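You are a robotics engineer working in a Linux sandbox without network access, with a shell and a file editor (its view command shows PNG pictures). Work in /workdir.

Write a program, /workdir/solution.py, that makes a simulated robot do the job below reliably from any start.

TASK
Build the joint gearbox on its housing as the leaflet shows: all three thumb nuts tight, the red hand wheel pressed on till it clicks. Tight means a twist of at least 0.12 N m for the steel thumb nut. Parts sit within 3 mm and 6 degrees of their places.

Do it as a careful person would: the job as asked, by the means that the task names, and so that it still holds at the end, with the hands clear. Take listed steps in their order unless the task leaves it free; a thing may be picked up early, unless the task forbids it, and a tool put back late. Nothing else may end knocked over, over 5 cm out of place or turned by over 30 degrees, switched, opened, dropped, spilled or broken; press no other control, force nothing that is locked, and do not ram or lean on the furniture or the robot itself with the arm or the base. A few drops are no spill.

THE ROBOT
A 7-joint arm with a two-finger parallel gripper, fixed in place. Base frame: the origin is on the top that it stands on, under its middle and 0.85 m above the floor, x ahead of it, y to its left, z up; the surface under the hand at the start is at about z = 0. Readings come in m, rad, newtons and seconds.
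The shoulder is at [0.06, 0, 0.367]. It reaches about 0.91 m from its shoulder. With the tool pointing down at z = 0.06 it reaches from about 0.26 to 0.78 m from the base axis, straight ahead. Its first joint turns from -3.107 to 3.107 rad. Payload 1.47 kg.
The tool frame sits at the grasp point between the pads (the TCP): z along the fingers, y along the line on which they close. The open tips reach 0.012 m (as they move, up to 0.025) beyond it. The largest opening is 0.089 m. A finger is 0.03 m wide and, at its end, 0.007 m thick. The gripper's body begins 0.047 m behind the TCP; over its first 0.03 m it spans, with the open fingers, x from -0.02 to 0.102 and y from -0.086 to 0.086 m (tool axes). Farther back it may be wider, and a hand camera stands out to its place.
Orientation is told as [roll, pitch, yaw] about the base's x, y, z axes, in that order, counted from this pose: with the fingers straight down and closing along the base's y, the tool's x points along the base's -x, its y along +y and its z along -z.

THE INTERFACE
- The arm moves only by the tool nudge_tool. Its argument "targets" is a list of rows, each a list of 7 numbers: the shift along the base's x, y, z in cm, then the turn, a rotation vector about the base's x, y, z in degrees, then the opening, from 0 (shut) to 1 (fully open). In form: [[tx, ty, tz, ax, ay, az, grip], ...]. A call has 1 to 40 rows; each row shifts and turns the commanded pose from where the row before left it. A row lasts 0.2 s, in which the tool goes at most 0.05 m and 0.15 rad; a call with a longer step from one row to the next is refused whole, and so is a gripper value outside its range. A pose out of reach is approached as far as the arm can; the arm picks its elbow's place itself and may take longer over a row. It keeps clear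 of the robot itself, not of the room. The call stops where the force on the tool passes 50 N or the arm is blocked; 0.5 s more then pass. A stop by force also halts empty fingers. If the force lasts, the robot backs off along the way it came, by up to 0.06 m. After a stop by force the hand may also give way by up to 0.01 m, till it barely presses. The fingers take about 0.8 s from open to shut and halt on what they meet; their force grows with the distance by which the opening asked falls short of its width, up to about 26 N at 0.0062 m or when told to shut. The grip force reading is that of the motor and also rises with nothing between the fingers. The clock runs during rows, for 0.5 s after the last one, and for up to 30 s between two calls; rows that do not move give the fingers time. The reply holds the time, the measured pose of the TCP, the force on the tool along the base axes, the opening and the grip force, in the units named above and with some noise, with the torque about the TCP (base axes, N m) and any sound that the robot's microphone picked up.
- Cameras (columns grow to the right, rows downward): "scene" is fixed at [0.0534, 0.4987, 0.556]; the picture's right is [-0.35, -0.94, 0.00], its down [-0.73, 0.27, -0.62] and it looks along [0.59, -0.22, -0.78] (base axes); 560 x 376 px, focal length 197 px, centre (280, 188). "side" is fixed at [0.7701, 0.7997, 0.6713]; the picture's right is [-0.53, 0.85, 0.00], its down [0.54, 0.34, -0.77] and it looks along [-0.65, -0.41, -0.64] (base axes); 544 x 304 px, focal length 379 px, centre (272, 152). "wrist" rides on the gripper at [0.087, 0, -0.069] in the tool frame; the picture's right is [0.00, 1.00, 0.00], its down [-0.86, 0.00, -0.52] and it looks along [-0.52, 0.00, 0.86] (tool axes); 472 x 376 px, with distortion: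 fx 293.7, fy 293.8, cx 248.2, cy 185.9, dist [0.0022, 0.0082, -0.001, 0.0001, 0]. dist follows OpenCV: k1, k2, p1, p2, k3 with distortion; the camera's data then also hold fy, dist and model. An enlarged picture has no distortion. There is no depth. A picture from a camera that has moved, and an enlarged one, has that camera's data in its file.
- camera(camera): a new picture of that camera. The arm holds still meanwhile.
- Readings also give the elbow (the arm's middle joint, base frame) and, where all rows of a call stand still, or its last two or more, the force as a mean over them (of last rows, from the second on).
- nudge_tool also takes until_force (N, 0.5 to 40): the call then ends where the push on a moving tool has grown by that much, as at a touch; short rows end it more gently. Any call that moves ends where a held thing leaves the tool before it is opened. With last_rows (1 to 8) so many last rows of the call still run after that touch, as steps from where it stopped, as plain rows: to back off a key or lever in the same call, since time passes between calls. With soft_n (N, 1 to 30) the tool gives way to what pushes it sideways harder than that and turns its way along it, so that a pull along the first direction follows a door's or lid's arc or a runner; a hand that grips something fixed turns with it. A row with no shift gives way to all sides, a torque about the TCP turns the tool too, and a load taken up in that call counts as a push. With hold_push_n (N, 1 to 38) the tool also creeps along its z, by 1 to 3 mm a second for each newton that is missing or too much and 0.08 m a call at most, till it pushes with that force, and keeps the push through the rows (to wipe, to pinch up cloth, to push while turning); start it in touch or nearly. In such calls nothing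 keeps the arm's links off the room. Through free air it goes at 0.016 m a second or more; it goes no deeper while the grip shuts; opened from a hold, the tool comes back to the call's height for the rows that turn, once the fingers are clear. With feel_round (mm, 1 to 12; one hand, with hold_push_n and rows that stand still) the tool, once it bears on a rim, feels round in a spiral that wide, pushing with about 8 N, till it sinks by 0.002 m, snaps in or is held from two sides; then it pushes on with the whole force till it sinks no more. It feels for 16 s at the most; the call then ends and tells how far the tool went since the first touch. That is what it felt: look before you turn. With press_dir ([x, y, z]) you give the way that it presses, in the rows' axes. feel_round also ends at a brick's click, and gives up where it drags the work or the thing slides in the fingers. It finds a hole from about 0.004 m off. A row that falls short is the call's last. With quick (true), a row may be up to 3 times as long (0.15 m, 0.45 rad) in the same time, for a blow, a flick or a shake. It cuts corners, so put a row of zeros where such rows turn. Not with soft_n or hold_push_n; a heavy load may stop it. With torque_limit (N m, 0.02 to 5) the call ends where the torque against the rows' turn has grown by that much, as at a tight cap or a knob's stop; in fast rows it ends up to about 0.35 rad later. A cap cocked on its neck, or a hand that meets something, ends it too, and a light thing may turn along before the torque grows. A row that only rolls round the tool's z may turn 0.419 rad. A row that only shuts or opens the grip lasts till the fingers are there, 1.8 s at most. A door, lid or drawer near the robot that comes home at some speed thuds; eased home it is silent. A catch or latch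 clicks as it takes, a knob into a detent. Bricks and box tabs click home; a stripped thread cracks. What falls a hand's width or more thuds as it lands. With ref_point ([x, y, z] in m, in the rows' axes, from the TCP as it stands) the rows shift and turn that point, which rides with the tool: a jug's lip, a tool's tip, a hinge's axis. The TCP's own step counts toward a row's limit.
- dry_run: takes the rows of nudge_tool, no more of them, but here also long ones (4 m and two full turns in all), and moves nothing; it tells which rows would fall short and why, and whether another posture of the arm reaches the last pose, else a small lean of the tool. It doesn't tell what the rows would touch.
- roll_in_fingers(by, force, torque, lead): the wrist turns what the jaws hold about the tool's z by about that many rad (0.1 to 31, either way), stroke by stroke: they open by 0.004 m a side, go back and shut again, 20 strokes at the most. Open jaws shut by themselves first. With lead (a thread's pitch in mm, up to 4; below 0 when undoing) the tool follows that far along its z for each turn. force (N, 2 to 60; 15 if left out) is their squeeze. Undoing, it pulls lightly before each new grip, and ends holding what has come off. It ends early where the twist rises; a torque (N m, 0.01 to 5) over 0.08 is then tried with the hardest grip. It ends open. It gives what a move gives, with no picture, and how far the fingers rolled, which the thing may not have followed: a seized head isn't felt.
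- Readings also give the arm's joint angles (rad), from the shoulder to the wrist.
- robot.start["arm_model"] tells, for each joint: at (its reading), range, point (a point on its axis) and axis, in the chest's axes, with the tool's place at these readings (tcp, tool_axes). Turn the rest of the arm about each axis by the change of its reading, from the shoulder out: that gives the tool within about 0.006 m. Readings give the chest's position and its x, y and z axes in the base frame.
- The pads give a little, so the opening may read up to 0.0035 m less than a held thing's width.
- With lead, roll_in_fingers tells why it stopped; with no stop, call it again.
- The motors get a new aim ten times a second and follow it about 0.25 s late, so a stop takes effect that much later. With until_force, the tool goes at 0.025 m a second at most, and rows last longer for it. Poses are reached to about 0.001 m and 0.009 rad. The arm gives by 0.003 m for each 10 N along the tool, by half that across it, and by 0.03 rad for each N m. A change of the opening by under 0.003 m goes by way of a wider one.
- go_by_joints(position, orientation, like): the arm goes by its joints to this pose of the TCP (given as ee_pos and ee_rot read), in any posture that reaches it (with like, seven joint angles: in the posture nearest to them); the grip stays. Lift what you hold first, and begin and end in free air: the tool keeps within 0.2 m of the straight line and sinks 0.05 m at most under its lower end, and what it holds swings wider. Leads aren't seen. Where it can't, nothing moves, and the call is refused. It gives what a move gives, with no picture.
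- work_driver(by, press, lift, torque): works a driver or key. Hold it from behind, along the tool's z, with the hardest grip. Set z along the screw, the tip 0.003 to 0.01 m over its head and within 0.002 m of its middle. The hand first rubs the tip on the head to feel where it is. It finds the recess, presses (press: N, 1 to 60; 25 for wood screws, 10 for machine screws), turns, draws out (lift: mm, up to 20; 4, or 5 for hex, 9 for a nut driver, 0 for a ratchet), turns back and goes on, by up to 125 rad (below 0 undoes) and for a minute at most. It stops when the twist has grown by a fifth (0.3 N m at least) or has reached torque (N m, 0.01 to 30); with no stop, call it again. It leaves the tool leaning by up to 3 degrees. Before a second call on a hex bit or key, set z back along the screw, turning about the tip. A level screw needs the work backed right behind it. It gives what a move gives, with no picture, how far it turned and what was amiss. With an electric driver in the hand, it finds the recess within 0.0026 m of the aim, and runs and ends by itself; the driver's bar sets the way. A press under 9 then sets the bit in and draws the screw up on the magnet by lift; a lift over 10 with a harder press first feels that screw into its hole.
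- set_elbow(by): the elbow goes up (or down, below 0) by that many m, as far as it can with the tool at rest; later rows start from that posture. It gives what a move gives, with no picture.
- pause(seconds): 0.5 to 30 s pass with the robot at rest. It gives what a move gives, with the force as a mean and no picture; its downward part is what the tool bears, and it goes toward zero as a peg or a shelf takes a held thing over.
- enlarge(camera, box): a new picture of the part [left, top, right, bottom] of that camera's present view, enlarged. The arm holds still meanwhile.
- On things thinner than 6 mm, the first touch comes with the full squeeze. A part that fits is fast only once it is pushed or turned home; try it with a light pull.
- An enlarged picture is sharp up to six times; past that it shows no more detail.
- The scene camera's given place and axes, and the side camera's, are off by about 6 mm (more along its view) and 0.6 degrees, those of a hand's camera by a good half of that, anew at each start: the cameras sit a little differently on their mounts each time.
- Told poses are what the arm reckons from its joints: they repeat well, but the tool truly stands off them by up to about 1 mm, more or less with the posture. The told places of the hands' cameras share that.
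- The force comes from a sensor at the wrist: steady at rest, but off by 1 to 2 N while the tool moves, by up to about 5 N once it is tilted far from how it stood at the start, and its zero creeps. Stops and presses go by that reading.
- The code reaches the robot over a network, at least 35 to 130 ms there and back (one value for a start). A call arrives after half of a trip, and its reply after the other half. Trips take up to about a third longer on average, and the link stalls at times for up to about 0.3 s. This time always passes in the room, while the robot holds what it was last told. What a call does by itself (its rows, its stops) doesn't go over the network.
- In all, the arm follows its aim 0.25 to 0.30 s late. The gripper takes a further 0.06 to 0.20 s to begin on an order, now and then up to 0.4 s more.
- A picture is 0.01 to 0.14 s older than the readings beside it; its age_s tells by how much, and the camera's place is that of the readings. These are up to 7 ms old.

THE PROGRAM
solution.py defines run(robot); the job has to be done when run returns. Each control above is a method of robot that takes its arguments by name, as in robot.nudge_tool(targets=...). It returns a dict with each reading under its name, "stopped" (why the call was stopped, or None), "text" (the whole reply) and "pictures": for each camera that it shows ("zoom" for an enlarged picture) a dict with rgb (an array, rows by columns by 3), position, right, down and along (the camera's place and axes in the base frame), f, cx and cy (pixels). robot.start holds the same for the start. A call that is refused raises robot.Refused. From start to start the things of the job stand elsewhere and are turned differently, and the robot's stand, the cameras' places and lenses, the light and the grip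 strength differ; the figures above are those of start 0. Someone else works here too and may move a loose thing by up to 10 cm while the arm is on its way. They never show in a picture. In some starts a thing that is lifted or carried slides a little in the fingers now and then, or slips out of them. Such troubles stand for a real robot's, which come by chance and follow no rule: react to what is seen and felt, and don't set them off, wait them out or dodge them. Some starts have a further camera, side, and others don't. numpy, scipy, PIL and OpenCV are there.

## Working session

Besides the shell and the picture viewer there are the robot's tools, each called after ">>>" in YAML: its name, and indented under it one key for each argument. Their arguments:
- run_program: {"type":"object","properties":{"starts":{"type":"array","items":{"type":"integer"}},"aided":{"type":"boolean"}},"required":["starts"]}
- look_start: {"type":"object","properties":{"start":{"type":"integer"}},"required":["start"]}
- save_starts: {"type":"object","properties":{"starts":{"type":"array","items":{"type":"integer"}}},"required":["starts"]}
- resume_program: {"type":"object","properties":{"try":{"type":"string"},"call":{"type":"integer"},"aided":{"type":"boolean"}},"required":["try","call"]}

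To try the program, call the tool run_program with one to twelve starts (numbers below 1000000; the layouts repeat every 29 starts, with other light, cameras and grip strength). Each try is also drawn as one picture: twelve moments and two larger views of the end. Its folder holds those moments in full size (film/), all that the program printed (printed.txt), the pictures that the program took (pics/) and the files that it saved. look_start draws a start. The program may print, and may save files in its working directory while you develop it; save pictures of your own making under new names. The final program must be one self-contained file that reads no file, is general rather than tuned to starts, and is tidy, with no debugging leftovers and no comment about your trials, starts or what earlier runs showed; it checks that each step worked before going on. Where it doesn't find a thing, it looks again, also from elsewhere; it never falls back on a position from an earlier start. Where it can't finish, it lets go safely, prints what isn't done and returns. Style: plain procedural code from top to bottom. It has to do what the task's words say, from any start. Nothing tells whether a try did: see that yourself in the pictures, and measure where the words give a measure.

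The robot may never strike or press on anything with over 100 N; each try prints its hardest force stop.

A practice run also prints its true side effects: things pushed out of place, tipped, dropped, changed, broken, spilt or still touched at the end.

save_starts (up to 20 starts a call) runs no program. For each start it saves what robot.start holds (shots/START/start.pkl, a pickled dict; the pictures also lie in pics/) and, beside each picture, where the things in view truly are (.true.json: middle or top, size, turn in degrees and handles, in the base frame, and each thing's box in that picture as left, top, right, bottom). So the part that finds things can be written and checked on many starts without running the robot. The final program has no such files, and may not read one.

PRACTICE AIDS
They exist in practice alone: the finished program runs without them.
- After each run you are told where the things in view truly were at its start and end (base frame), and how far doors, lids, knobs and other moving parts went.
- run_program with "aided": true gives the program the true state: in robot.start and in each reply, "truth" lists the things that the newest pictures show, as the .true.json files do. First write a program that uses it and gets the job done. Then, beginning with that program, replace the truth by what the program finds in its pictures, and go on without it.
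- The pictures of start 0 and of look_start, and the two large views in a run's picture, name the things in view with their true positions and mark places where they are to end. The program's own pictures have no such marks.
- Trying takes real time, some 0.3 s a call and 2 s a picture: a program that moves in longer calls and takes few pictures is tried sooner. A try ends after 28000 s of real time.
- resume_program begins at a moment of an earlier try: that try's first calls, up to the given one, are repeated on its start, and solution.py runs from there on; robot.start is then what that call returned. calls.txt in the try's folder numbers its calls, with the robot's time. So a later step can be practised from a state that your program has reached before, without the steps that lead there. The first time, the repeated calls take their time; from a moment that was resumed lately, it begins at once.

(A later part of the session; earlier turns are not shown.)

```bash
cd /workdir && cat dev/g_look.py dev/h_map.py dev/i_find.py
```

```text
# ---------------------------------------------------------------- taking pictures

def hand_view(picture):
    view = as_view(picture, arm["correction"])
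    view.update(tool=arm["tool"], width=arm["width"])
    return view


def lens_pixels(points):
    """Where points fall in the hand camera's present picture, and their depths."""
    return project({**arm["lens"], "camera": arm["tool"] @ arm["mount"] @ arm["correction"]}, points)


def enlarged(corner, times):
    """The enlarged view of the part of the hand camera's picture that begins at a corner."""
    size = np.array(arm["lens"]["rgb"].shape[1::-1])
    corner = np.clip(corner, 0, size - size / times)
    box = np.r_[corner, np.minimum(corner + size / times, size)]
    return hand_view(arm["robot"].enlarge(camera="wrist", box=box.tolist())["pictures"]["zoom"])


def close_up(point, span):
    """A view of so many metres round a point."""
    size = np.array(arm["lens"]["rgb"].shape[1::-1])
    pixel, depth = lens_pixels(point)
    times = np.clip(size[1] * depth / (span * arm["lens"]["f"]), 1.02, 6)
    return enlarged(pixel - size / times / 2, times)


def sharp_view(points, times=3):
    """The hand camera's whole view, filled with enlarged pictures where it shows any of the points."""
    view = hand_view(arm["robot"].camera(camera="wrist")["pictures"]["wrist"])
    size = np.array(view["rgb"].shape[1::-1])
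    pixels = lens_pixels(points)[0]
    pixels = pixels[in_picture(view, pixels)]
    sharp = {**view, "rgb": cv2.resize(view["rgb"], None, fx=times, fy=times, interpolation=cv2.INTER_CUBIC),
             "f": view["f"] * times, "centre": (view["centre"] + 0.5) * times - 0.5, "plain": view}
    tile = size / times - 1
    cells, counts = np.unique((pixels - pixels.min(0)) // tile, axis=0, return_counts=True)
    for cell in cells[counts > 0.12 * counts.max()]:
        part = enlarged(pixels.min(0) + cell * tile, times)
        scale = sharp["f"] / part["f"]
        warp = np.column_stack([np.eye(2) * scale, sharp["centre"] - part["centre"] * scale])
        below = cv2.warpAffine(sharp["rgb"], warp, part["rgb"].shape[1::-1], None, cv2.WARP_INVERSE_MAP,
                               cv2.BORDER_REPLICATE)
        exposure = cv2.blur(below + 1.0, (61, 61)) / cv2.blur(part["rgb"] + 1.0, (61, 61))
        cv2.warpAffine(np.minimum(part["rgb"] * exposure, 255).astype(np.uint8), warp, (size * times).tolist(),
                       sharp["rgb"], cv2.INTER_CUBIC, cv2.BORDER_TRANSPARENT)
    return sharp


def viewpoints(eyes, directions, wrist=None):
    """Takes the hand camera to one eye after the other, looking along the directions, and yields at each."""
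    eyes = np.asarray(eyes)
    outward = (eyes - arm["shoulder"]) * [1, 1, 0]
    eyes = eyes - outward + unit(outward) * np.clip(np.linalg.norm(outward, axis=1, keepdims=True), 0.3, 0.68)
    tools = np.array([pose(eye, turn_onto(-Z, direction) @ turn(Z * roll) @ TOOL_DOWN) @ inverse(arm["mount"])
                      for roll in around(24) for eye, direction in zip(eyes, np.broadcast_to(directions, eyes.shape))])
    joints, good = postures(tools)
    good &= (room(joints) > 0.008) & (joints[:, 3] < 2.85)
    cost = 100 * ~good + 4 * tools[:, 2, 2] + 0.1 * np.abs(joints - arm["joints"]).sum(1)
    if wrist is not None:
        cost += 10 * np.abs(joints[:, 6] - wrist)
    roll = cost.reshape(24, -1).sum(1).argmin()
    for k in roll * len(eyes) + np.arange(len(eyes)):
        if good[k] and travel(tools[k], joints[k]):
            stand_still()
            yield


def finger_edges(width):
    """The edges of the fingers that the hand camera sees against the background, in the tool frame."""
    tip, edges = fingertip(width) / MM - 0.15 * (width - 0.02) / 0.07, []
    for side in (-1, 1):
        pad, back = side * width / 2 / MM, side * (width / 2 / MM + 6.89)
        edges += [line([9, pad, tip - 0.89], [-9, pad, tip - 0.89], 14),
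                  line([-14.3, pad, tip - 8], [-14.3, pad, tip - 34], 14),
                  line([16.07, back, tip - 6], [16.07, back, tip - 15], 12),
                  line([14.5, pad + side * 2.8, tip - 0.31], [14.5, pad + side * 5.2, tip - 0.31], 8)]
    return np.vstack(edges) * [MM, MM, MM, 1, 1, 1]


def calibrate_camera():
    """Finds how the hand camera truly sits on its mount, from where it sees the fingers. Tells how well they fit."""
    arm["correction"], views = np.eye(4), []
    for opening in np.array([0.25, 0.6, 1]) * FULL_OPENING:
        set_fingers(opening, rest=4)
        for side in (-1, 1):
            view = close_up(apply(arm["tool"], [0, side * (opening / 2 + 2 * MM), fingertip(opening) - 11 * MM]), 0.05)
            views.append({**view, "camera": arm["mount"]})

    def edges_of(_, view):
        return finger_edges(view["width"])

    tries = [fit(edges_of, pose(shift * MM), views, np.array([2.5, 1.5, 1]) * MM, [5 * MM] * 3 + [0.1 * DEG] * 3)
             for shift in grid([-3, 0, 3], [-3, 0, 3], [-5, 0, 5]).reshape(-1, 3) @ arm["mount"][:3, :3].T]
    fingers, score = fit(edges_of, max(tries, key=lambda entry: entry[1])[0], views,
                         np.array([1, 0.6, 0.4, 0.3, 0.3]) * MM, [5 * MM] * 3 + [1 * DEG] * 3)
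    arm["correction"] = inverse(arm["mount"]) @ inverse(fingers) @ arm["mount"]
    return score


# ---------------------------------------------------------------- mapping the other things

def shows(view, points, border=3):
    """Which points lie in a hand camera's view, and are not behind the fingers, the board or the robot's stand."""
    eye = view["camera"][:3, 3]
    return (in_picture(view, project(view, points)[0], border) & ~behind_boxes(STAND_BOXES, np.eye(4), points, eye)
            & ~behind_boxes(BOARD_BOXES[:1] - 3 * MM * Z, world["board"], points, eye)
            & ~behind_boxes(hand_boxes(view["width"]), view["tool"], points, eye))


def tones_of(view):
    return cv2.GaussianBlur(np.sqrt(view["rgb"].astype(np.float32).mean(2)), (0, 0), 0.6)


def edges_beside_board(view):
    """Every other pixel on a view's edges, where it shows neither the hand nor the board."""
    pixels = np.argwhere(cv2.Canny((16 * tones_of(view)).astype(np.uint8), 25, 50, L2gradient=True))[::2, ::-1]
    pixels = pixels[shows(view, view["camera"][:3, 3] + 0.25 * rays(view, pixels), 5)]
    return pixels[level_under(on_level(view, pixels, 0.03)) == 0]


def solid_points(view, views, pixels, depths):
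    """Where pixels of a view lie in space, by finding the patch round each of them again in two more of the views."""
    def patches(image, places):
        values = sample(image, places.reshape(len(places), -1, 2)).reshape(places.shape[:-1])
        return unit(values - values.mean(-1, keepdims=True))

    if not len(pixels) or len(views) < 3:
        return np.zeros((0, 3))
    offsets = grid(np.arange(-2, 3), np.arange(-2, 3)).reshape(-1, 2) * 1.7
    wanted = patches(tones_of(view), pixels[:, None] + offsets)
    points = view["camera"][:3, 3] + rays(view, pixels)[:, None] * depths[..., None]
    likeness = np.zeros((len(views) - 1, *points.shape[:2]))
    for other, found in zip([other for other in views if other is not view], likeness):
        image, places = tones_of(other), project(other, points)[0].astype(np.float32)
        turned = (offsets @ (view["camera"][:3, :2].T @ other["camera"][:3, :2])).astype(np.float32)
        inside = in_picture(other, places, 4)
        for first in range(0, inside.any(1).sum(), 200):
            rows = np.flatnonzero(inside.any(1))[first:first + 200]
            found[rows] = np.einsum("pdk,pk->pd", patches(image, places[rows, :, None] + turned), wanted[rows])
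        found *= inside
    likeness = np.sort(likeness, 0)[-2]
    best = likeness.argmax(1)
    rival = np.where(np.abs(np.arange(depths.shape[-1]) - best[:, None]) > 3, likeness, 0).max(1)
    sure = (likeness.max(1) > 0.85) & (1 - likeness.max(1) < 0.5 * (1 - rival))
    return points[sure, best[sure]]


def agreed(clouds, tolerance):
    """The points on which three of the clouds agree."""
    points = np.vstack([np.zeros((0, 3)), *clouds])
    votes = sum((cKDTree(cloud).query(points)[0] < tolerance for cloud in clouds), np.zeros(len(points)))
    return points[votes >= 3]


def crowded(points, radius, count):
    return points[cKDTree(points).query_ball_point(points, radius, return_length=True) >= count]


def rough_cloud(triples):
    """Solid points of everything that threes of plain views show."""
    clouds = [solid_points(view, views, edges_beside_board(view), 1 / np.arange(1.4, 6, 0.024))
              for views in triples for view in views]
    return crowded(agreed(clouds, 4 * MM), 15 * MM, 15)


def fine_cloud(views, parts):
    """Solid points round some parts, from sharp views, which also show low and thin things."""
    middles, clouds = cKDTree(np.reshape([middle_of(part)[:2] for part in parts], (-1, 2))), []
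    for view in views:
        pixels = edges_beside_board(view)
        pixels = pixels[middles.query(on_level(view, pixels, 0.03)[:, :2])[0] < 0.055]
        depths = (np.arange(-4, 90) * MM - view["camera"][2, 3]) / rays(view, pixels)[:, 2:]
        clouds.append(solid_points(view, views, pixels, depths))
    return agreed(clouds, 2 * MM)


def other_things(points, above, margin):
    """Of some solid points, those over a height that belong neither to the robot nor to the board and the parts."""
    points = points[(points[:, 2] > above) & (gap_to_stand(points) > 0.02)]
    points = points[gap_to_boxes(BOARD_BOXES[:1], apply(inverse(world["board"]), points) * [1, 1, 0]) > 12 * MM]
    for part in world["parts"]:
        points = points[gap_to_part(part, points) > np.where(points[:, 2] < 0.04, margin, 4 * MM)]
    return points


def build_map():
    """Works out how far each cell round the board is from the other things, which count as solid down to the table."""
    world["rough"] = other_things(world["rough"], 18 * MM, 8 * MM)
    world["fine"] = crowded(other_things(world["fine"], 7 * MM, 4 * MM), 4 * MM, 5)
    points = crowded(world["rough"], 0.02, 20)
    for _ in range(2):
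        points = np.array([points[group].mean(0) for group in cKDTree(points).query_ball_point(points, 8 * MM)])
        points = points.reshape(-1, 3)
    points = np.vstack([points, world["fine"], world["felt"]])
    cells = (apply(inverse(world["board"]), points) - MAP_CORNER) / MAP_CELL
    cells = cells[np.unique(cells.round(), axis=0, return_index=True)[1]]
    ends = cells[cKDTree(cells).query_pairs(0.05 / MAP_CELL, output_type="ndarray")[::3]]
    halves = np.round(np.vstack([cells, *np.linspace(ends[:, 0], ends[:, 1], 6)[1:-1]]) * [2, 2, 1]).astype(int)
    tops = np.full(2 * np.array(MAP_CELLS[:2]), -1)
    halves = halves[((halves[:, :2] >= 0) & (halves[:, :2] < tops.shape)).all(1)]
    np.maximum.at(tops, tuple(halves[:, :2].T), halves[:, 2])
    beside = np.stack([cv2.distanceTransform((tops < level).astype(np.uint8), cv2.DIST_L2, 5)[::2, ::2] / 2
                       for level in range(MAP_CELLS[2])]).clip(0, 99)
    free = beside.copy()
    for up in range(1, 28):
        free[up:] = np.minimum(free[up:], np.sqrt(beside[:-up] ** 2 + up ** 2))
    world["map"], world["free"] = world["board"], np.moveaxis(free, 0, 2) * MAP_CELL - MM


# ---------------------------------------------------------------- finding the parts

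def height_of(kind):
    return SHAPES[kind]["rounds"][:, 4].max()


def radius_of(kind):
    return SHAPES[kind]["rounds"][:, 2].max()


def middle_of(part):
    return apply(part["pose"], Z * height_of(part["kind"]) / 2)


def edges_for(kind, covers=()):
    """The function that tells which edges of a kind of thing show in a view, past the parts that may cover it."""
    def edges_of(frame, view):
        eye = view["camera"][:3, 3]
        edges = outline(SHAPES[kind], apply(inverse(frame), eye))
        for part in covers:
            local = inverse(part["pose"])
            edges = edges[~behind_rounds(solid_of(part["kind"]), apply(local @ frame, edges[:, :3]), apply(local, eye))]
        return edges[shows(view, apply(frame, edges[:, :3]))]
    return edges_of


def cut_out(view, kind, place):
    """The piece of a view round a part, at half a millimetre a pixel, with the pixels that have the part's colour."""
    pixel, depth = project(view, place)
    scale = depth / (0.5 * MM * view["f"])
    half = int((2.4 * radius_of(kind) + height_of(kind) + 0.02) / MM)
    rgb = cv2.GaussianBlur(view["rgb"], (0, 0), 0.4 / scale) if scale < 0.7 else view["rgb"]
    rgb = cv2.warpAffine(rgb, np.column_stack([np.eye(2) * scale, half - pixel * scale]), (2 * half, 2 * half), None,
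                         cv2.INTER_CUBIC, cv2.BORDER_REPLICATE)
    piece = {"rgb": rgb, "centre": (view["centre"] - pixel) * scale + half, "f": view["f"] * scale,
             "camera": view["camera"], "tool": view["tool"], "width": view["width"]}
    piece["match"] = cv2.morphologyEx(colour_match(piece, kind, 0.5 * MM), cv2.MORPH_CLOSE, np.ones((5, 5)))
    pixels = grid(np.arange(2 * half), np.arange(2 * half))[..., ::-1]
    piece["hidden"] = (level_under(on_level(piece, pixels, BOARD_TOP)) > place[2]) * (1 - piece["match"])
    return piece


def colour_match(view, kind, pixel):
    """For each pixel, of so many metres, how much it looks like a kind of part (0 to 1)."""
    colours = cv2.GaussianBlur(log_colours(view["rgb"]), (0, 0), 0.6)
    red, yellow = np.moveaxis(-np.diff(colours - world["wood"]) + WOOD_TINT, 2, 0).astype(np.float32)
    light = colours.mean(2)
    if kind in ("shaft", "wheel"):
        terms = [(red - yellow - 0.25) / 0.2, (red - 0.3) / 0.15]
    elif kind == "disc":
        terms = [(-0.2 - red - yellow) / 0.3]
    elif kind == "flange":
        terms = [(yellow - 2 * np.abs(red) - 0.2) / 0.3]
    elif kind == "roller":
        terms = [(yellow - 0.4) / 0.2, (0.7 - red) / 0.2]
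    elif kind == "ring":
        terms = [(0.35 - np.abs(red) - np.abs(yellow)) / 0.15, (light - 4.2) / 0.4]
    elif kind == "nut":
        size = int(0.03 / pixel) | 1
        lit = cv2.morphologyEx(light, cv2.MORPH_CLOSE, np.ones((size, size), np.uint8))
        dark = cv2.erode(cv2.blur(light, (size // 3, size // 3)), np.ones((size, size), np.uint8))
        terms = [(lit - light - 0.3) / 0.3, ((lit - light) / np.maximum(lit - dark, 0.1) - 0.5) / 0.15,
                 (0.75 - np.abs(red) - np.abs(yellow)) / 0.2]
    else:
        terms = [np.sqrt(np.abs(cv2.cornerMinEigenVal(light, 11))) / 0.1,
                 (0.65 - cv2.dilate(np.abs(red) + np.abs(yellow), np.ones((3, 3)))) / 0.2]
    return np.clip(np.min(terms, 0), 0, 1).astype(np.float32)


def likely_places(kind, views, places, seen):
    """The places of a grid where all views show a blob of a part's colour and size, the likeliest first."""
    votes = np.zeros(seen.shape[1:])
    for view, visible in zip(views, seen):
        pixel = view["camera"][2, 3] / view["f"]
        match, spread = colour_match(view, kind, pixel), 0.6 * radius_of(kind) / pixel
        away = np.linalg.norm(grid(*[np.arange(-int(3 * spread), int(3 * spread) + 1)] * 2), axis=-1) / spread
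        blob = np.abs(away - 1.35) < 0.3 if kind == "ring" else np.exp(-away ** 2 / 2)
        blobs = cv2.filter2D(match, -1, blob / blob.sum() - (away < 3) / (away < 3).sum())
        votes += visible * sample(blobs, project(view, places.reshape(len(places), -1, 3))[0]).reshape(votes.shape)
    votes *= (seen.sum(0) >= 2) / (seen.sum(0) + 0.5)
    peaks = (votes == ndimage.maximum_filter(votes, (5, 5, 9))) & (votes > 0.04)
    return places[peaks][np.argsort(-votes[peaks])]


def edge_field(view):
    """The directions of a view's edges, as vectors of twice their angle, smeared over a few pixels."""
    down, right = np.gradient(np.sqrt(cv2.GaussianBlur(view["rgb"].astype(np.float32), (0, 0), 0.8) + 4), axis=(0, 1))
    field = np.stack([(right ** 2 - down ** 2).sum(2), (2 * right * down).sum(2)], -1)
    return cv2.GaussianBlur(field / ((right ** 2 + down ** 2).sum(2, keepdims=True) + 0.15), (0, 0), 1.8)


def silhouette(view, kind, frame):
    mask = np.zeros(view["rgb"].shape[:2], np.float32)
    for x, y, radius, *ends in SHAPES[kind]["rounds"]:
        rims = np.vstack([radius * radial(around(20)) + [x, y, z] for z in ends])
        cv2.fillConvexPoly(mask, cv2.convexHull((16 * project(view, apply(frame, rims))[0]).astype(np.int32)), 1, shift=4)
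    return mask


def colour_overlap(kind, frame, views):
    """How well a part's silhouettes and the patches of its colour cover each other (0 to 1)."""
    shares = []
    for view in views:
        mask = silhouette(view, kind, frame) * (1 - view["hidden"])
        near = view["match"] * cv2.dilate(mask, np.ones((15, 15)))
        shares.append((near * mask).sum() / (np.maximum(near, mask).sum() + 1))
    return float(np.mean(shares))


def seal_shows(frame, views):
    """How much of a bearing's seal shows darker than the races on both sides of it (0 to 1)."""
    shares, weights = [], []
    for view in views:
        eye = apply(inverse(frame), view["camera"][:3, 3])
        rings = np.array([radius * radial(around(24)) + Z * 12 * (eye[2] > 0) for radius in (11.1, 13.2, 15.2)]) * MM
        inner, seal, outer = sample(log_colours(view["rgb"]).mean(2), project(view, apply(frame, rings))[0])
        shares.append(np.clip((np.minimum(inner, outer) - seal) / 0.15, 0, 1).mean())
        weights.append(unit(eye)[2] ** 2)
    return np.dot(shares, weights) / (np.sum(weights) + 0.03)


def rough_poses(kind, place, views, turns):
    """For each turn of a part, the pose near a place that suits the views best; the best of them first."""
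    steps = np.arange(-6.5, 6.6, 1.3) * MM if kind in ("roller", "nut") else np.arange(-12, 12.1, 1.5) * MM
    sight = np.mean([unit(view["camera"][:3, 3] - place) for view in views], 0)
    fields, edges_of, rims, ranked = [edge_field(view) for view in views], edges_for(kind), rim_points(kind), []
    for axes in turns:
        frame = pose(place, axes) @ pose(-Z * height_of(kind) / 2)
        lowest = apply(frame, rims)[:, 2].min()
        shifts = grid(steps, steps, np.array([0, BOARD_TOP, max(lowest, 0)]) - lowest).reshape(-1, 3)
        shifts = shifts @ [X, Y, sight / sight[2]]
        edges, colour, count = np.zeros(len(shifts)), np.zeros(len(shifts)), 1
        for view, field in zip(views, fields):
            _, pixels, normals, _ = edge_pixels(view, frame, edges_of(frame, view))
            moved = project(view, place + shifts)[0] - project(view, place)[0]
            if len(pixels):
                doubled = np.column_stack([normals[:, 0] ** 2 - normals[:, 1] ** 2, 2 * normals.prod(1)])
                edges += (sample(field, pixels + moved[:, None]) * doubled).sum(2).clip(0).sum(1)
                count += len(pixels)
            if kind not in GREY:
                mask = silhouette(view, kind, frame)
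                shared = cv2.matchTemplate(np.pad(view["match"] + 0.4 * view["hidden"], 40), mask, cv2.TM_CCORR)
                colour += 2 * sample(shared, moved[None] + 40)[0] / (mask.sum() + view["match"].sum() + 1)
        scores = edges / count + colour / len(views)
        ranked.append((scores.max(), shifted(frame, shifts[scores.argmax()])))
    return [frame for _, frame in sorted(ranked, key=lambda entry: -entry[0])]


def best_spin(kind, frame, views, slack):
    """Fits a part at several turns about its axis and keeps the best."""
    spins = np.arange(8) * REPEATS[kind] / 8 if kind in REPEATS else [0]
    return max((fit(edges_for(kind), frame @ spun(spin), views, np.array([2.5, 1.5, 1, 0.7]) * MM, slack,
                    frame[:3, :3], Z * height_of(kind) / 2) for spin in spins), key=lambda entry: entry[1])


def level_under(point):
    return BOARD_TOP * (np.abs(apply(inverse(world["board"]), point)[..., :2]) < BOARD_HALF).all(-1)


def flipped(kind, frame):
    """A part's pose with the faces of its widest round swapped."""
    return frame @ pose(Z * SHAPES[kind]["rounds"][-1, 3:].sum(), turn(X * np.pi))


def right_way_round(frame, views):
    """The wheel's pose or the flipped one, by the face on which its bore shows."""
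    def evidence(frame):
        count = sum(len(edges_for("wheel")(frame, view)) for view in views)
        return (fit(edges_for("wheel"), frame, views, [0.7 * MM], [1e-6] * 6)[1] - 0.3) * count

    other = flipped("wheel", frame)
    if "robot" in arm: log("  bore %.1f" % (evidence(frame) - evidence(other)))  # DEV
    return other if evidence(other) > evidence(frame) + 3 else frame


def cut_outs(views, kind, place):
    return [cut_out(view, kind, place) for view in views if shows(view, place[None], 20)[0]][:6]


def rating(kind, frame, views, score):
    """How well a part fits some cut-outs, by the score of its edges and by its colour."""
    if kind == "ring":
        return score
    return (score + (seal_shows(frame, views) if kind == "bearing" else colour_overlap(kind, frame, views))) / 2


def is_gone(part, views):
    """Whether the views show that a part is no longer where it was."""
    kind = part["kind"]
    views = [view for view in cut_outs(views, kind, middle_of(part)) if not out_of_sight(part, view["tool"][None])[0]]
    if len(views) < 2:
        return False
    frame, score = fit(edges_for(kind), part["pose"], views, np.array([2, 1, 1]) * MM, [MM] * 3 + [1e-5] * 3)
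    if "robot" in arm: world.setdefault("ratings", []).append((kind, round(rating(kind, frame, views, score), 2)))  # DEV
    return rating(kind, frame, views, score) < 0.38


def identify(kind, place, views):
    """The pose of a part near a place and how well it fits; a part that all but stands level is taken to do so."""
    views = cut_outs(views, kind, place)
    if len(views) < 2:
        return np.eye(4), 0.0

    def afloat(frame):
        rims = apply(frame, rim_points(kind))
        return abs(min(gap_to_ground(rims).min(),
                       *(gap_to_part(other, rims).min() for other in world["fixed"] + world["parts"])))

    def rated(frame, score):
        return frame, rating(kind, frame, views, score) - 25 * max(0, afloat(frame) - 2.5 * MM)

    half, loose = Z * height_of(kind) / 2, [0.01] * 3 + [0.5] * 3
    spins = turn(np.outer(around(4 if kind == "shaft" else 1), Z))
    frame, score = rated(*best_spin(kind, rough_poses(kind, place, views, spins)[0], views, LEVEL))
    if 0.15 < score < 0.78 or kind in FLAT:
        most = 30 if kind in FLAT else 90 if kind in TWO_FACED else 180
        roughs = []
        for tilt in np.arange(15, most + 1, 15) * DEG:
            turns = [turn(side * tilt) @ spin for side in radial(around(1 + int(22 * np.sin(tilt)))) for spin in spins]
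            roughs += rough_poses(kind, place, views, turns)[:2]
        fits = [rated(*fit(edges_for(kind), rough, views, np.array([2.5, 2, 1.5, 1]) * MM, loose, pivot=half))
                for rough in roughs]
        leaning, rival = rated(*best_spin(kind, max(fits, key=lambda entry: entry[1])[0], views, loose))
        if rival > score + 0.02 and angle_between(leaning[:3, 2], Z) > (3 if kind in FLAT else 8) * DEG:
            frame, score = leaning, rival
    if kind == "nut" and score > 0.5: world.setdefault("afloat", []).append((round(frame[2, 2], 2), round(afloat(frame) * 1e3, 1), round(afloat(flipped(kind, frame)) * 1e3, 1)))  # DEV
    if kind in TWO_FACED and frame[2, 2] < 0:
        frame = flipped(kind, frame)
    if kind == "nut" and abs(frame[2, 2]) > 0.98 and afloat(flipped(kind, frame)) < afloat(frame) - 2.4 * MM * frame[2, 2]:
        frame = flipped(kind, frame)
    return right_way_round(frame, views) if kind == "wheel" else frame, score


def spot_parts(views, places, wanted):
    """Adds to the known parts those that the views show among a grid of places, up to the wanted counts."""
    plain = [view["plain"] for view in views]
    seen = np.array([shows(view, places[:, :, 3].reshape(-1, 3)).reshape(*places.shape[:2], 1) for view in plain])
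    beside = np.abs(apply(inverse(world["board"]), places)[..., :2]).max(-1) > FLOOR_RADIUS
    seen = seen & (beside | bool(world["parts"]) & (places[..., 2] > FLOOR_TOP - 5 * MM))
    for kind, count in wanted.items():
        found = []
        spots = likely_places(kind, plain, places, seen) if count else np.zeros((0, 3))
        tall = other_things(world["rough"], max(2 * radius_of(kind), height_of(kind)) + 12 * MM, 8 * MM)
        spots = spots[cKDTree(tall[:, :2]).query(spots[:, :2])[0] > 6 * MM]
        for part in world["parts"]:
            spots = spots[gap_to_part(part, spots) > 3 * MM]
        for place in spots[:count + (14 if kind == "bearing" else 1 if kind in FLAT else 4)]:
            frame, score = identify(kind, place, views)
            score -= 0.12 * sum(distance(frame, doubt) < 0.01 for doubt in world["doubts"])
            found.append({"kind": kind, "pose": frame, "score": score, "built": False})
            found[-1].update(place=place, rank=len(found))  # DEV
            if sum(part["score"] > 0.72 for part in found) >= count:
                break
        world.setdefault("tried", []).extend(found)  # DEV
        for part in sorted(found, key=lambda entry: -entry["score"]):
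            apart = all(gap_to_part(other, middle_of(part)[None])[0] > 3 * MM for other in world["parts"])
            if count and apart and part["score"] > 0.4:
                world["parts"].append(part)
                count -= 1


def fit_board(views):
    """Sets the exact poses of the board and of the housing, whose x points to the stud on the plate's axis."""
    corners = np.column_stack([np.array([(1, 1), (-1, 1), (-1, -1), (1, -1)]) * BOARD_HALF, [BOARD_TOP] * 4])
    sides = np.vstack([line(a, b, 60) for a, b in zip(corners, np.roll(corners, 1, 0))])
    board = fit(lambda frame, view: sides[shows(view, apply(frame, sides[:, :3]))], world["board"],
                [view["plain"] for view in views], np.array([25, 18, 12, 8, 5, 3, 2]) * MM,
                [0.03, 0.03, 1e-6, 1e-6, 1e-6, 0.1])[0]
    wood = apply(board, grid(np.linspace(-0.11, 0.11, 20), np.linspace(-0.3, 0.3, 50), [BOARD_TOP]).reshape(-1, 3))
    wood = np.vstack([log_colours(sample(view["rgb"], project(view, wood[None])[0]))[0, shows(view, wood)]
                      for view in views])
    world["wood"] = np.median(wood - wood.mean(1, keepdims=True), 0)
    middle = apply(board, Z * FLOOR_TOP)
    views = [cut_out(view, "housing", middle) for view in views if shows(view, middle[None], 40)[0]]
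    fits = [fit(edges_for("housing"), board @ pose(Z * FLOOR_TOP) @ spun(quarter), views,
                np.array([4, 2, 1, 1]) * MM, [5 * MM, 5 * MM, 1e-6, 1e-6, 1e-6, 1e-3]) for quarter in around(4)]
    best = int(np.argmax([score for _, score in fits]))
    world["board"], world["housing"] = board @ spun(around(4)[best]), fits[best][0]
    world["fixed"] = [{"kind": "housing", "pose": world["housing"]}, {"kind": "pegs", "pose": world["board"]}]
    return fits[best][1]
```

```bash
cd /workdir && cat dev/env.py dev/ed.py dev/t_gap.py dev/t_contacts.py; ls runs | tail -15
```

```text
import sys,os,pickle,json,time,glob
sys.path[:0]=['/workdir','/workdir/dev']
import solution as S
from solution import *
np.set_printoptions(suppress=True,linewidth=200,precision=3)
def unpack(v):
    v=dict(v); v['rgb']=cv2.imdecode(v['rgb'],1)
    if 'plain' in v: v['plain']=unpack(v['plain'])
    return v
def load(n):
    D=pickle.load(open(sorted(glob.glob(f'/workdir/runs/*_start{n}/survey.pkl'))[-1],'rb'))
    for k in('sharp','own'): D[k]=[unpack(v) for v in D.get(k,[])]
    D['out']=[[unpack(v) for v in t] for t in D['out']]
    st=pickle.load(open(f'/workdir/shots/{n%29}/start.pkl','rb'))
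    arm.update(model=st['arm_model'],chest=np.array(st['chest position']),held=None,width=FULL_OPENING,mount=D['mount'],correction=D['corr'],joints=np.array(st['joint angles']),lens=as_view(st['pictures']['wrist']))
    return D
def truth(n):
    T={}
    for c in('scene','side','wrist'):
        for t in json.load(open(f'/workdir/shots/{n%29}/pics/000_{c}.true.json'))['things']: T[tuple(t['centre'])]=t
    return list(T.values())
def bgr(v): return np.ascontiguousarray(v['rgb'][...,::-1])
def tile(ims,cols):
    h=max(i.shape[0] for i in ims); w=max(i.shape[1] for i in ims); M=np.zeros(((len(ims)+cols-1)//cols*h,cols*w,3),np.uint8)
    for k,i in enumerate(ims): M[k//cols*h:k//cols*h+i.shape[0],k%cols*w:k%cols*w+i.shape[1]]=i if i.ndim==3 else i[...,None]
    return M
def show(im,name='t'): cv2.imwrite(f'/workdir/pics/{name}.png',im)
def draw(v,kind,frame,sc=2,col=(0,255,0)):
    im=cv2.resize(bgr(v),None,fx=sc,fy=sc,interpolation=cv2.INTER_CUBIC)
    for p in (edge_pixels(v,frame,edges_for(kind)(frame,v))[1]+.5)*sc-.5: cv2.circle(im,(int(p[0]*8),int(p[1]*8)),4,col,-1,cv2.LINE_AA,3)
    return im
KEY={'shaft':'shaft','bearing':'bearing','roller':'roller','disc':'disc','ring':'cover ring','flange':'flange','nut':'nut','wheel':'wheel'}
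def match(p,T):
    c=[(np.linalg.norm(middle_of(p)-t['centre'])*1e3,t['tilt'],t['yaw']) for t in T if KEY[p['kind']] in t['name']]
    return min(c) if c and min(c)[0]<15 else None
def prep(n):
    D=load(n); B=D['board']; world.clear(); world.update(board=B,map=B,fixed=[],parts=[],doubts=[]); D['hs']=fit_board(D['sharp']); B=world['board']
    return D
def cloud(n,D):
    f=f'/workdir/dev/cache/cloud{n}.npy'
    if not os.path.exists(f):
        t=time.time(); P=[v['plain'] for v in D['sharp']]; np.save(f,rough_cloud([P[k:k+3] for k in ((1,3,5) if len(P)==8 else (0,2,4))]+D['out'])); print('cloud',time.time()-t)
    world['rough']=np.load(f); world['felt']=np.zeros((0,3))
def stream(f):
    out=[]
    with open(f,'rb') as h:
        while True:
            try: out.append(pickle.load(h))
            except EOFError: return out
def snaps(run): return [(n,unpack(v),fr) for n,v,fr in stream(f'/workdir/runs/{run}/snaps.pkl')]
def state(run,call=0,mapped=False):
    st=stream(f'/workdir/runs/{run}/states.pkl'); n,tag,w,a=([s for s in st if s[0]<=call] or st[:1])[-1]
    world.clear(); world.update(w); arm.update(a); arm['lens']=as_view(pickle.load(open('/workdir/shots/0/start.pkl','rb'))['pictures']['wrist'])
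    if mapped: world.update(np.load(f'/workdir/runs/{run}/cloud.npz')); world.setdefault('felt',np.zeros((0,3))); build_map()
    return n,tag
def sub(f,a,b,n=1):
    s=open('/workdir/dev/'+f.removesuffix('.py')+'.py').read(); assert a in s,(f,a); open('/workdir/dev/'+f.removesuffix('.py')+'.py','w').write(s.replace(a,b) if n==0 else s.replace(a,b,n))
def between(f,a,b,new):
    s=open('/workdir/dev/'+f.removesuffix('.py')+'.py').read(); i=s.index(a); j=s.index(b,i) if b else len(s); open('/workdir/dev/'+f.removesuffix('.py')+'.py','w').write(s[:i]+new+s[j:])
"""plans for the parts in the far gap, with their clearance to a hand-made model of the wall and the hose"""
exec(open('/workdir/dev/env.py').read())
HOSE=np.vstack([np.linspace(a,b,40) for a,b in zip(*(lambda p:(p[:-1],p[1:]))(np.array([(10,352,58),(10,344,50),(10,340.5,42),(10.5,340,30),(12,342,21),(9,347,19),(20,349,20),(200,349,20)])))])*MM
def truegap(tool,w):
    T=np.array([shifted(tool,s*HOVER*way_up(tool)) for s in np.linspace(0,1,18)]); b=carried(hand_balls(w),inverse(world['board'])@T).reshape(-1,4)
    return (cKDTree(HOSE).query(b[:,:3])[0]-b[:,3]-1.6*MM).reshape(18,-1).min(1),T
for run in sys.argv[1:]:
    t=time.time(); state(run,0,True); B=inverse(world['board']); print(run,'map %.1f'%(time.time()-t))
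    arm['joints']=postures([pose([.27,.5,.2],TOOL_DOWN)])[0][0]
    for p in loose():
        L=apply(B,middle_of(p))*1e3
        if L[1]>312 and L[0]>-45:
          for k in range(5):
            t=time.time(); w=plan_move(p,[PLAY,PLAY/2]) or plan_move(p,[.8*MM])
            print('  ',p['kind'],L.round(),'t%.0f'%(angle_between(p['pose'][:3,2],Z)/DEG),end=' ')
            if not w: print('NONE %.0fs'%(time.time()-t)); break
            g,T=truegap(w['tool'],w['opening']); g2=truegap(w['tool'],w['width'])[0]; l=B@w['tool']
            print('tilts',w['tilts'] and round(w['tilts'][1]/DEG),'tcp',(l[:3,3]*1e3).round(),'z',l[:3,2].round(2),'x',l[:3,0].round(2),'play %.1f cost %.1f true %.1f shut %.1f  %.0fs'%((w['opening']-w['width'])*1e3,w['cost'],g.min()*1e3,g2.min()*1e3,time.time()-t))
            if g.min()>0 or not hasattr(S,'note_touch'): break
            arm['tool']=T[np.flatnonzero(g<0)[-1]]; arm['width']=w['opening']; world['failed ways'].append(w['tool']); note_touch(); build_map()
exec(open('/workdir/dev/env.py').read())
import re
def contacts(run):
    st=stream(f'/workdir/runs/{run}/states.pkl'); out=[]
    L=open(f'/workdir/runs/{run}/log.txt').read().splitlines()
    for a,l in zip(L,L[1:]):
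        m=re.match(r'(\d+)\|\d+\s+grip (\S+) of (\S+) \[(.*?)\] \[(.*?)\]',l)
        if m and 'until_force' in a:
            c=int(m[1]); nx=[s for s in st if s[0]>c][0]
            if not nx[2]['failed ways']: continue
            e=np.array(m[5].split(),float)
            if np.linalg.norm(e)<3: continue
            cl=[x for x in L if ' close ' in x and int(x.split('|')[0])<=c][-1]
            sh=np.array(re.search(r'\[(.*?)\]',cl)[1].split(),float)
            out.append((c,shifted(nx[2]['failed ways'][-1],(e+sh)*MM),float(m[2])*MM,e,np.array(m[4].split(),float)))
    return out
009_start2
009_start26
010_start15
011_start29
011_start33
011_start37
011_start40
011_start43
011_start45
011_start46
011_start48
011_start49
011_start51
011_start54
011_start57
```

```bash
cd /workdir && cat dev/t_fake.py dev/fake.py dev/t_find.py fk.sh dev/t_odd.py lg.sh
```

```text
"""runs the job steps on the kinematic stand-in, with vision stubbed out"""
exec(open('/workdir/dev/env.py').read())
import fake
os.environ['STRICT']='1'
n=int(sys.argv[1]); os.makedirs(f'/tmp/w{n}',exist_ok=True); os.chdir(f'/tmp/w{n}'); os.system('rm -f *')
R=fake.Fake(S,n); f0=S.fit; full=len(sys.argv)>2
if full:
    S.fit=lambda e,fr,*a,**k:(f0(e,fr,*a,**k) and fr,0.9); sv=S.survey; S.rough_cloud=lambda t:np.load(f'/workdir/dev/cache/cloud{n}.npy'); S.spot_parts=lambda *a:0
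else:
    S.fit=lambda e,fr,*a,**k:(fr,0.9); sv=lambda:glide(shifted(arm['tool'],Z*0.05)); S.snap=lambda *a:0; S.cut_out=lambda *a:0; S.edges_among=lambda t:lambda *a:np.zeros((1,6))
    def fa(part,radius=0):
        S.log('FIND AGAIN'); part['pose']=grounded(part['kind'],shifted(part['pose'],Z*0.005))
        if radius==0.08: part.update(pose=seat_for(part),built=True)
    S.find_again=fa
S.colour_overlap=lambda *a:1; S.right_way_round=lambda f,v:f
ins=S.inspect
def inspect(p):
    ins(p)
    if p['kind']=='nut' and not p.get('seen'): p['pose']=shifted(p['pose'],Z*0.006); p['seen']=1
    return True
S.inspect=inspect
def survey():
    sv(); world.update(pickle.load(open(f'/tmp/world{n}.pkl','rb'))); build_map()
    for p in world['parts']: p['pose']=grounded(p['kind'],p['pose']); p['built']=False
    if full: look_for('nut',np.array([.3,.6,0]),0.13)
    return True
S.survey=survey
t=time.time(); S.run(R); print(n,'calls',R.n,'pics',R.pics,'sim %.0f'%R.t,'cpu %.0f'%(time.time()-t))
"""kinematic stand-in for the robot, to check code paths offline"""
import pickle, numpy as np
from scipy.spatial.transform import Rotation
class Fake:
    class Refused(Exception): pass
    def __init__(s,S,n):
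        s.S=S; s.start=pickle.load(open(f'/workdir/shots/{n%29}/start.pkl','rb')); s.q=np.array(s.start['joint angles']); s.w=s.last=0.0888; s.n=0; s.pics=0; s.t=0; s.strokes=0; s.tw=0; s.text=''
        s.T=S.pose(s.start['ee_pos'],Rotation.from_euler('xyz',s.start['ee_rot']).as_matrix()@S.TOOL_DOWN)
    def rep(s,stopped=None):
        s.n+=1
        if s.w: s.last=s.w
        return {'ee_pos':s.T[:3,3].copy(),'ee_rot':Rotation.from_matrix(s.T[:3,:3]@s.S.TOOL_DOWN).as_euler('xyz'),'joint angles':s.q.copy(),'grip_width':s.w or s.last-s.S.PLAY,'ft_force':[0,0,0],'torque':[0,0,s.tw if not s.w else 0],'grip_force':0,'stopped':stopped,'text':s.text,'clock':0}
    def nudge_tool(s,targets,**k):
        assert 1<=len(targets)<=40; s.t+=0.6; s.text='heard: snap' if k.get('until_force',0)>20 else ''
        for r in targets:
            v=np.radians(r[3:6]); d=np.linalg.norm(r[:3]); assert d<=5 and 0<=r[6]<=1,r
            assert np.linalg.norm(v)<=0.15 or np.linalg.norm(v)<=0.419 and d<1e-6 and np.linalg.norm(np.cross(v,s.T[:3,2]))<1e-3,r
            s.T=s.S.pose(s.T[:3,3]+np.array(r[:3])/100,s.S.turn(v)@s.T[:3,:3]); s.w=r[6]*0.0889; s.t+=max(0.2,d/2.5*('until_force' in k))
            if d>0.5 or np.linalg.norm(v)>0.03: s.q=s.S.solve_joints(s.T[None],s.q[None],4)[0][0]
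        s.q=s.S.solve_joints(s.T[None],s.q[None])[0][0]
        if 'torque_limit' in k:
            s.strokes+=1; s.tw=0.2*(s.strokes%7==0)
            if s.tw: return s.rep('torque')
        return s.rep()
    def go_by_joints(s,position,orientation,like):
        s.t+=1+np.abs(s.q-like).max()/0.9; s.text=''
        s.T=s.S.pose(position,Rotation.from_euler('xyz',orientation).as_matrix()@s.S.TOOL_DOWN); s.q=np.array(like); return s.rep()
    def pic(s):
        p=dict(s.start['pictures']['wrist']); C=s.T@s.S.arm['mount']; s.pics+=1
        p.update(position=C[:3,3],right=C[:3,0],down=C[:3,1],along=C[:3,2]); return p
    def camera(s,camera): return {**s.rep(),'pictures':{camera:s.pic() if camera=='wrist' else s.start['pictures'][camera]}}
    def enlarge(s,camera,box):
        assert box[0]>=0 and box[1]>=0 and box[2]<=472 and box[3]<=376
        p=s.pic(); k=472/(box[2]-box[0]); p.update(f=p['f']*k,cx=(p['cx']-box[0])*k,cy=(p['cy']-box[1])*k,dist=None); return {**s.rep(),'pictures':{'zoom':p}}
exec(open('/workdir/dev/env.py').read())
for n in map(int,sys.argv[1:]):
    t=time.time(); D=prep(n); B=world['board']; T=truth(n); cloud(n,D); t=time.time()
    places=apply(B,grid(np.arange(-.22,.22,.003),np.arange(-.40,.40,.003),np.arange(.005,.051,.005)))
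    spot_parts(D['sharp'],places,COUNTS)
    print(n,'%.0fs'%(time.time()-t),end='')
    for k in COUNTS:
        s='';bad=0
        for p in world['tried']:
            if p['kind']==k:
                m=match(p,T); acc=any(p is q for q in world['parts']); tl=angle_between(p['pose'][:3,2],Z)/DEG
                if acc and m and m[0]<(6 if k=='shaft' else 4) and min(abs(tl-m[1]),abs(180-tl-m[1]) if k in TWO_FACED else 99)<6: s+=' %.2f'%p['score']
                elif acc: s+=' [%.2f t%.0f z%.0f %s]'%(p['score'],tl,middle_of(p)[2]*1e3,'e%.1f t%d'%m[:2] if m else '?')
                elif not m: bad=max(bad,p['score'])
        print(' ',k,s,'(%.2f)'%bad if bad else '',end=';')
    print()
    pickle.dump(dict(world),open(f'/tmp/world{n}.pkl','wb'))
#!/bin/bash
export OMP_NUM_THREADS=1 OPENBLAS_NUM_THREADS=1
printf '%s\n' "$@" | xargs -P2 -I{} sh -c 'timeout 280 python3 /workdir/dev/t_fake.py {} > /tmp/fk{}.out 2>&1'
for n in "$@"; do tail -4 /tmp/fk$n.out | grep -v "is built"; grep -E "\|[0-9]+ +[A-Z]{2}|tight|no goal|rows|swing" /tmp/w$n/log.txt | grep -vE "HEARD|tilt 0  lean [0-9]+ slant [0-9]+ cost [01]\." | sed -E 's/\.[0-9]+( |\])/\1/g; s/ +/ /g' | cut -c1-200; done
"""prints the moves of a run that were not plain"""
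import sys,re
for run in sys.argv[1:]:
    L=open(f'/workdir/runs/{run}/log.txt').read().splitlines(); blocks=[[]]
    for l in L:
        if re.match(r'\d+\|\d+ (SHAFT|BEARING|DISC|ROLLER|RING|NUT|FLANGE|WHEEL|PUSH)',l): blocks.append([])
        blocks[-1].append(l)
    print('==',run,L[-1].split()[0],len(blocks)-1,'moves')
    for b in blocks:
        if not b: continue
        out=[];odd=False;n=0
        for l in b:
            t=l.split(); k=t[1] if len(t)>1 else ''
            num=lambda i:[float(x) for x in re.findall(r'\[(.*?)\]',l)[i].split()]
            if l is b[0] and b is not blocks[0]:
                out.append('%s %s(%s) %s'%(t[0].split('|')[0],k,','.join('%d'%x for x in num(0)),re.sub(r'\s+',' ',l.split(']')[1]).replace('tilt ','t').replace('lean ','l').replace('slant ','s').replace('cost ','c').strip())); odd|=k=='PUSH'
            elif k=='close': out.append('close%s'%t[3][1:]); odd|=float(t[3])<0.7
            elif k=='grip': e=num(1); out.append('g%s'%t[2]+('(%.0f,%.0f,%.0f)'%tuple(e) if abs(e[2])>1.5 else '')); odd|=abs(e[2])>1.5
            elif k=='hold':
                d,r=num(0),num(1); big=float(t[3])<0.75 or max(map(abs,d))>1.5 or max(map(abs,r))>3; odd|=big
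                out.append('h%s'%t[3][1:]+('(%s|%s)'%(','.join('%.0f'%x for x in d),','.join('%.0f'%x for x in r)) if big else ''))
            elif k=='sight':
                if float(t[2])<0.62: out.append('sight'+t[2][1:]); odd=True
            elif k=='over': out.append('o%s'%t[2]); n+=1; odd|=n>1
            elif k=='felt': out.append('FELT%s'%t[2])
            elif k=='seat': d=num(0); out.append('seat%s:%.1f'%(t[3][1:],d[2])+(' m'+t[-1] if float(t[-1])>0 else '')); odd|=float(t[3])<0.72 or float(t[-1])>=1 or (abs(d[2])>1.5 and t[2]!='nut')
            elif k=='true' and b is not blocks[0]: out.append('tu'+t[3])
            elif k=='stroke':
                tw=num(0)
                if len(tw)>1: out.append('s%s:%s'%(t[2],','.join('%d'%round(100*x) for x in tw))); odd|=not (4<=int(t[2])<=7 and sum(tw[-3:])>0.42)
            elif k in('LOOKED','SLIPPED','NO','EXCEPTION','tight','no','refused','GONE','TOUCHED'): out.append(re.sub(r'\s+',' ',re.sub(r'array|[(),]|\.(?=[ ,\]])','',l.split(' ',1)[1]))[:110 if k!='LOOKED' else 150]); odd=True
            elif k=='HEARD': out.append(t[-1].strip("']")); odd|='snap' not in l
            elif k=='send' and ('reach' in l or 'left the' in l or 'blocked' in l or 'limit' in l.split('}')[-1]): out.append('<'+l.split(' w ')[1][5:70]+'>'); odd=True
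        if odd: print(' ',' '.join(out))
#!/bin/bash
sed -E "s/joints allow a turn about the tool's z of: \[[^]]*\]( \/ )?//; s/the force on the tool changed by as much as was asked; the commanded pose now lies on the row's line, as far along as the tool got/TOUCH/; s/ +/ /g; s/'//g" "$@"
```

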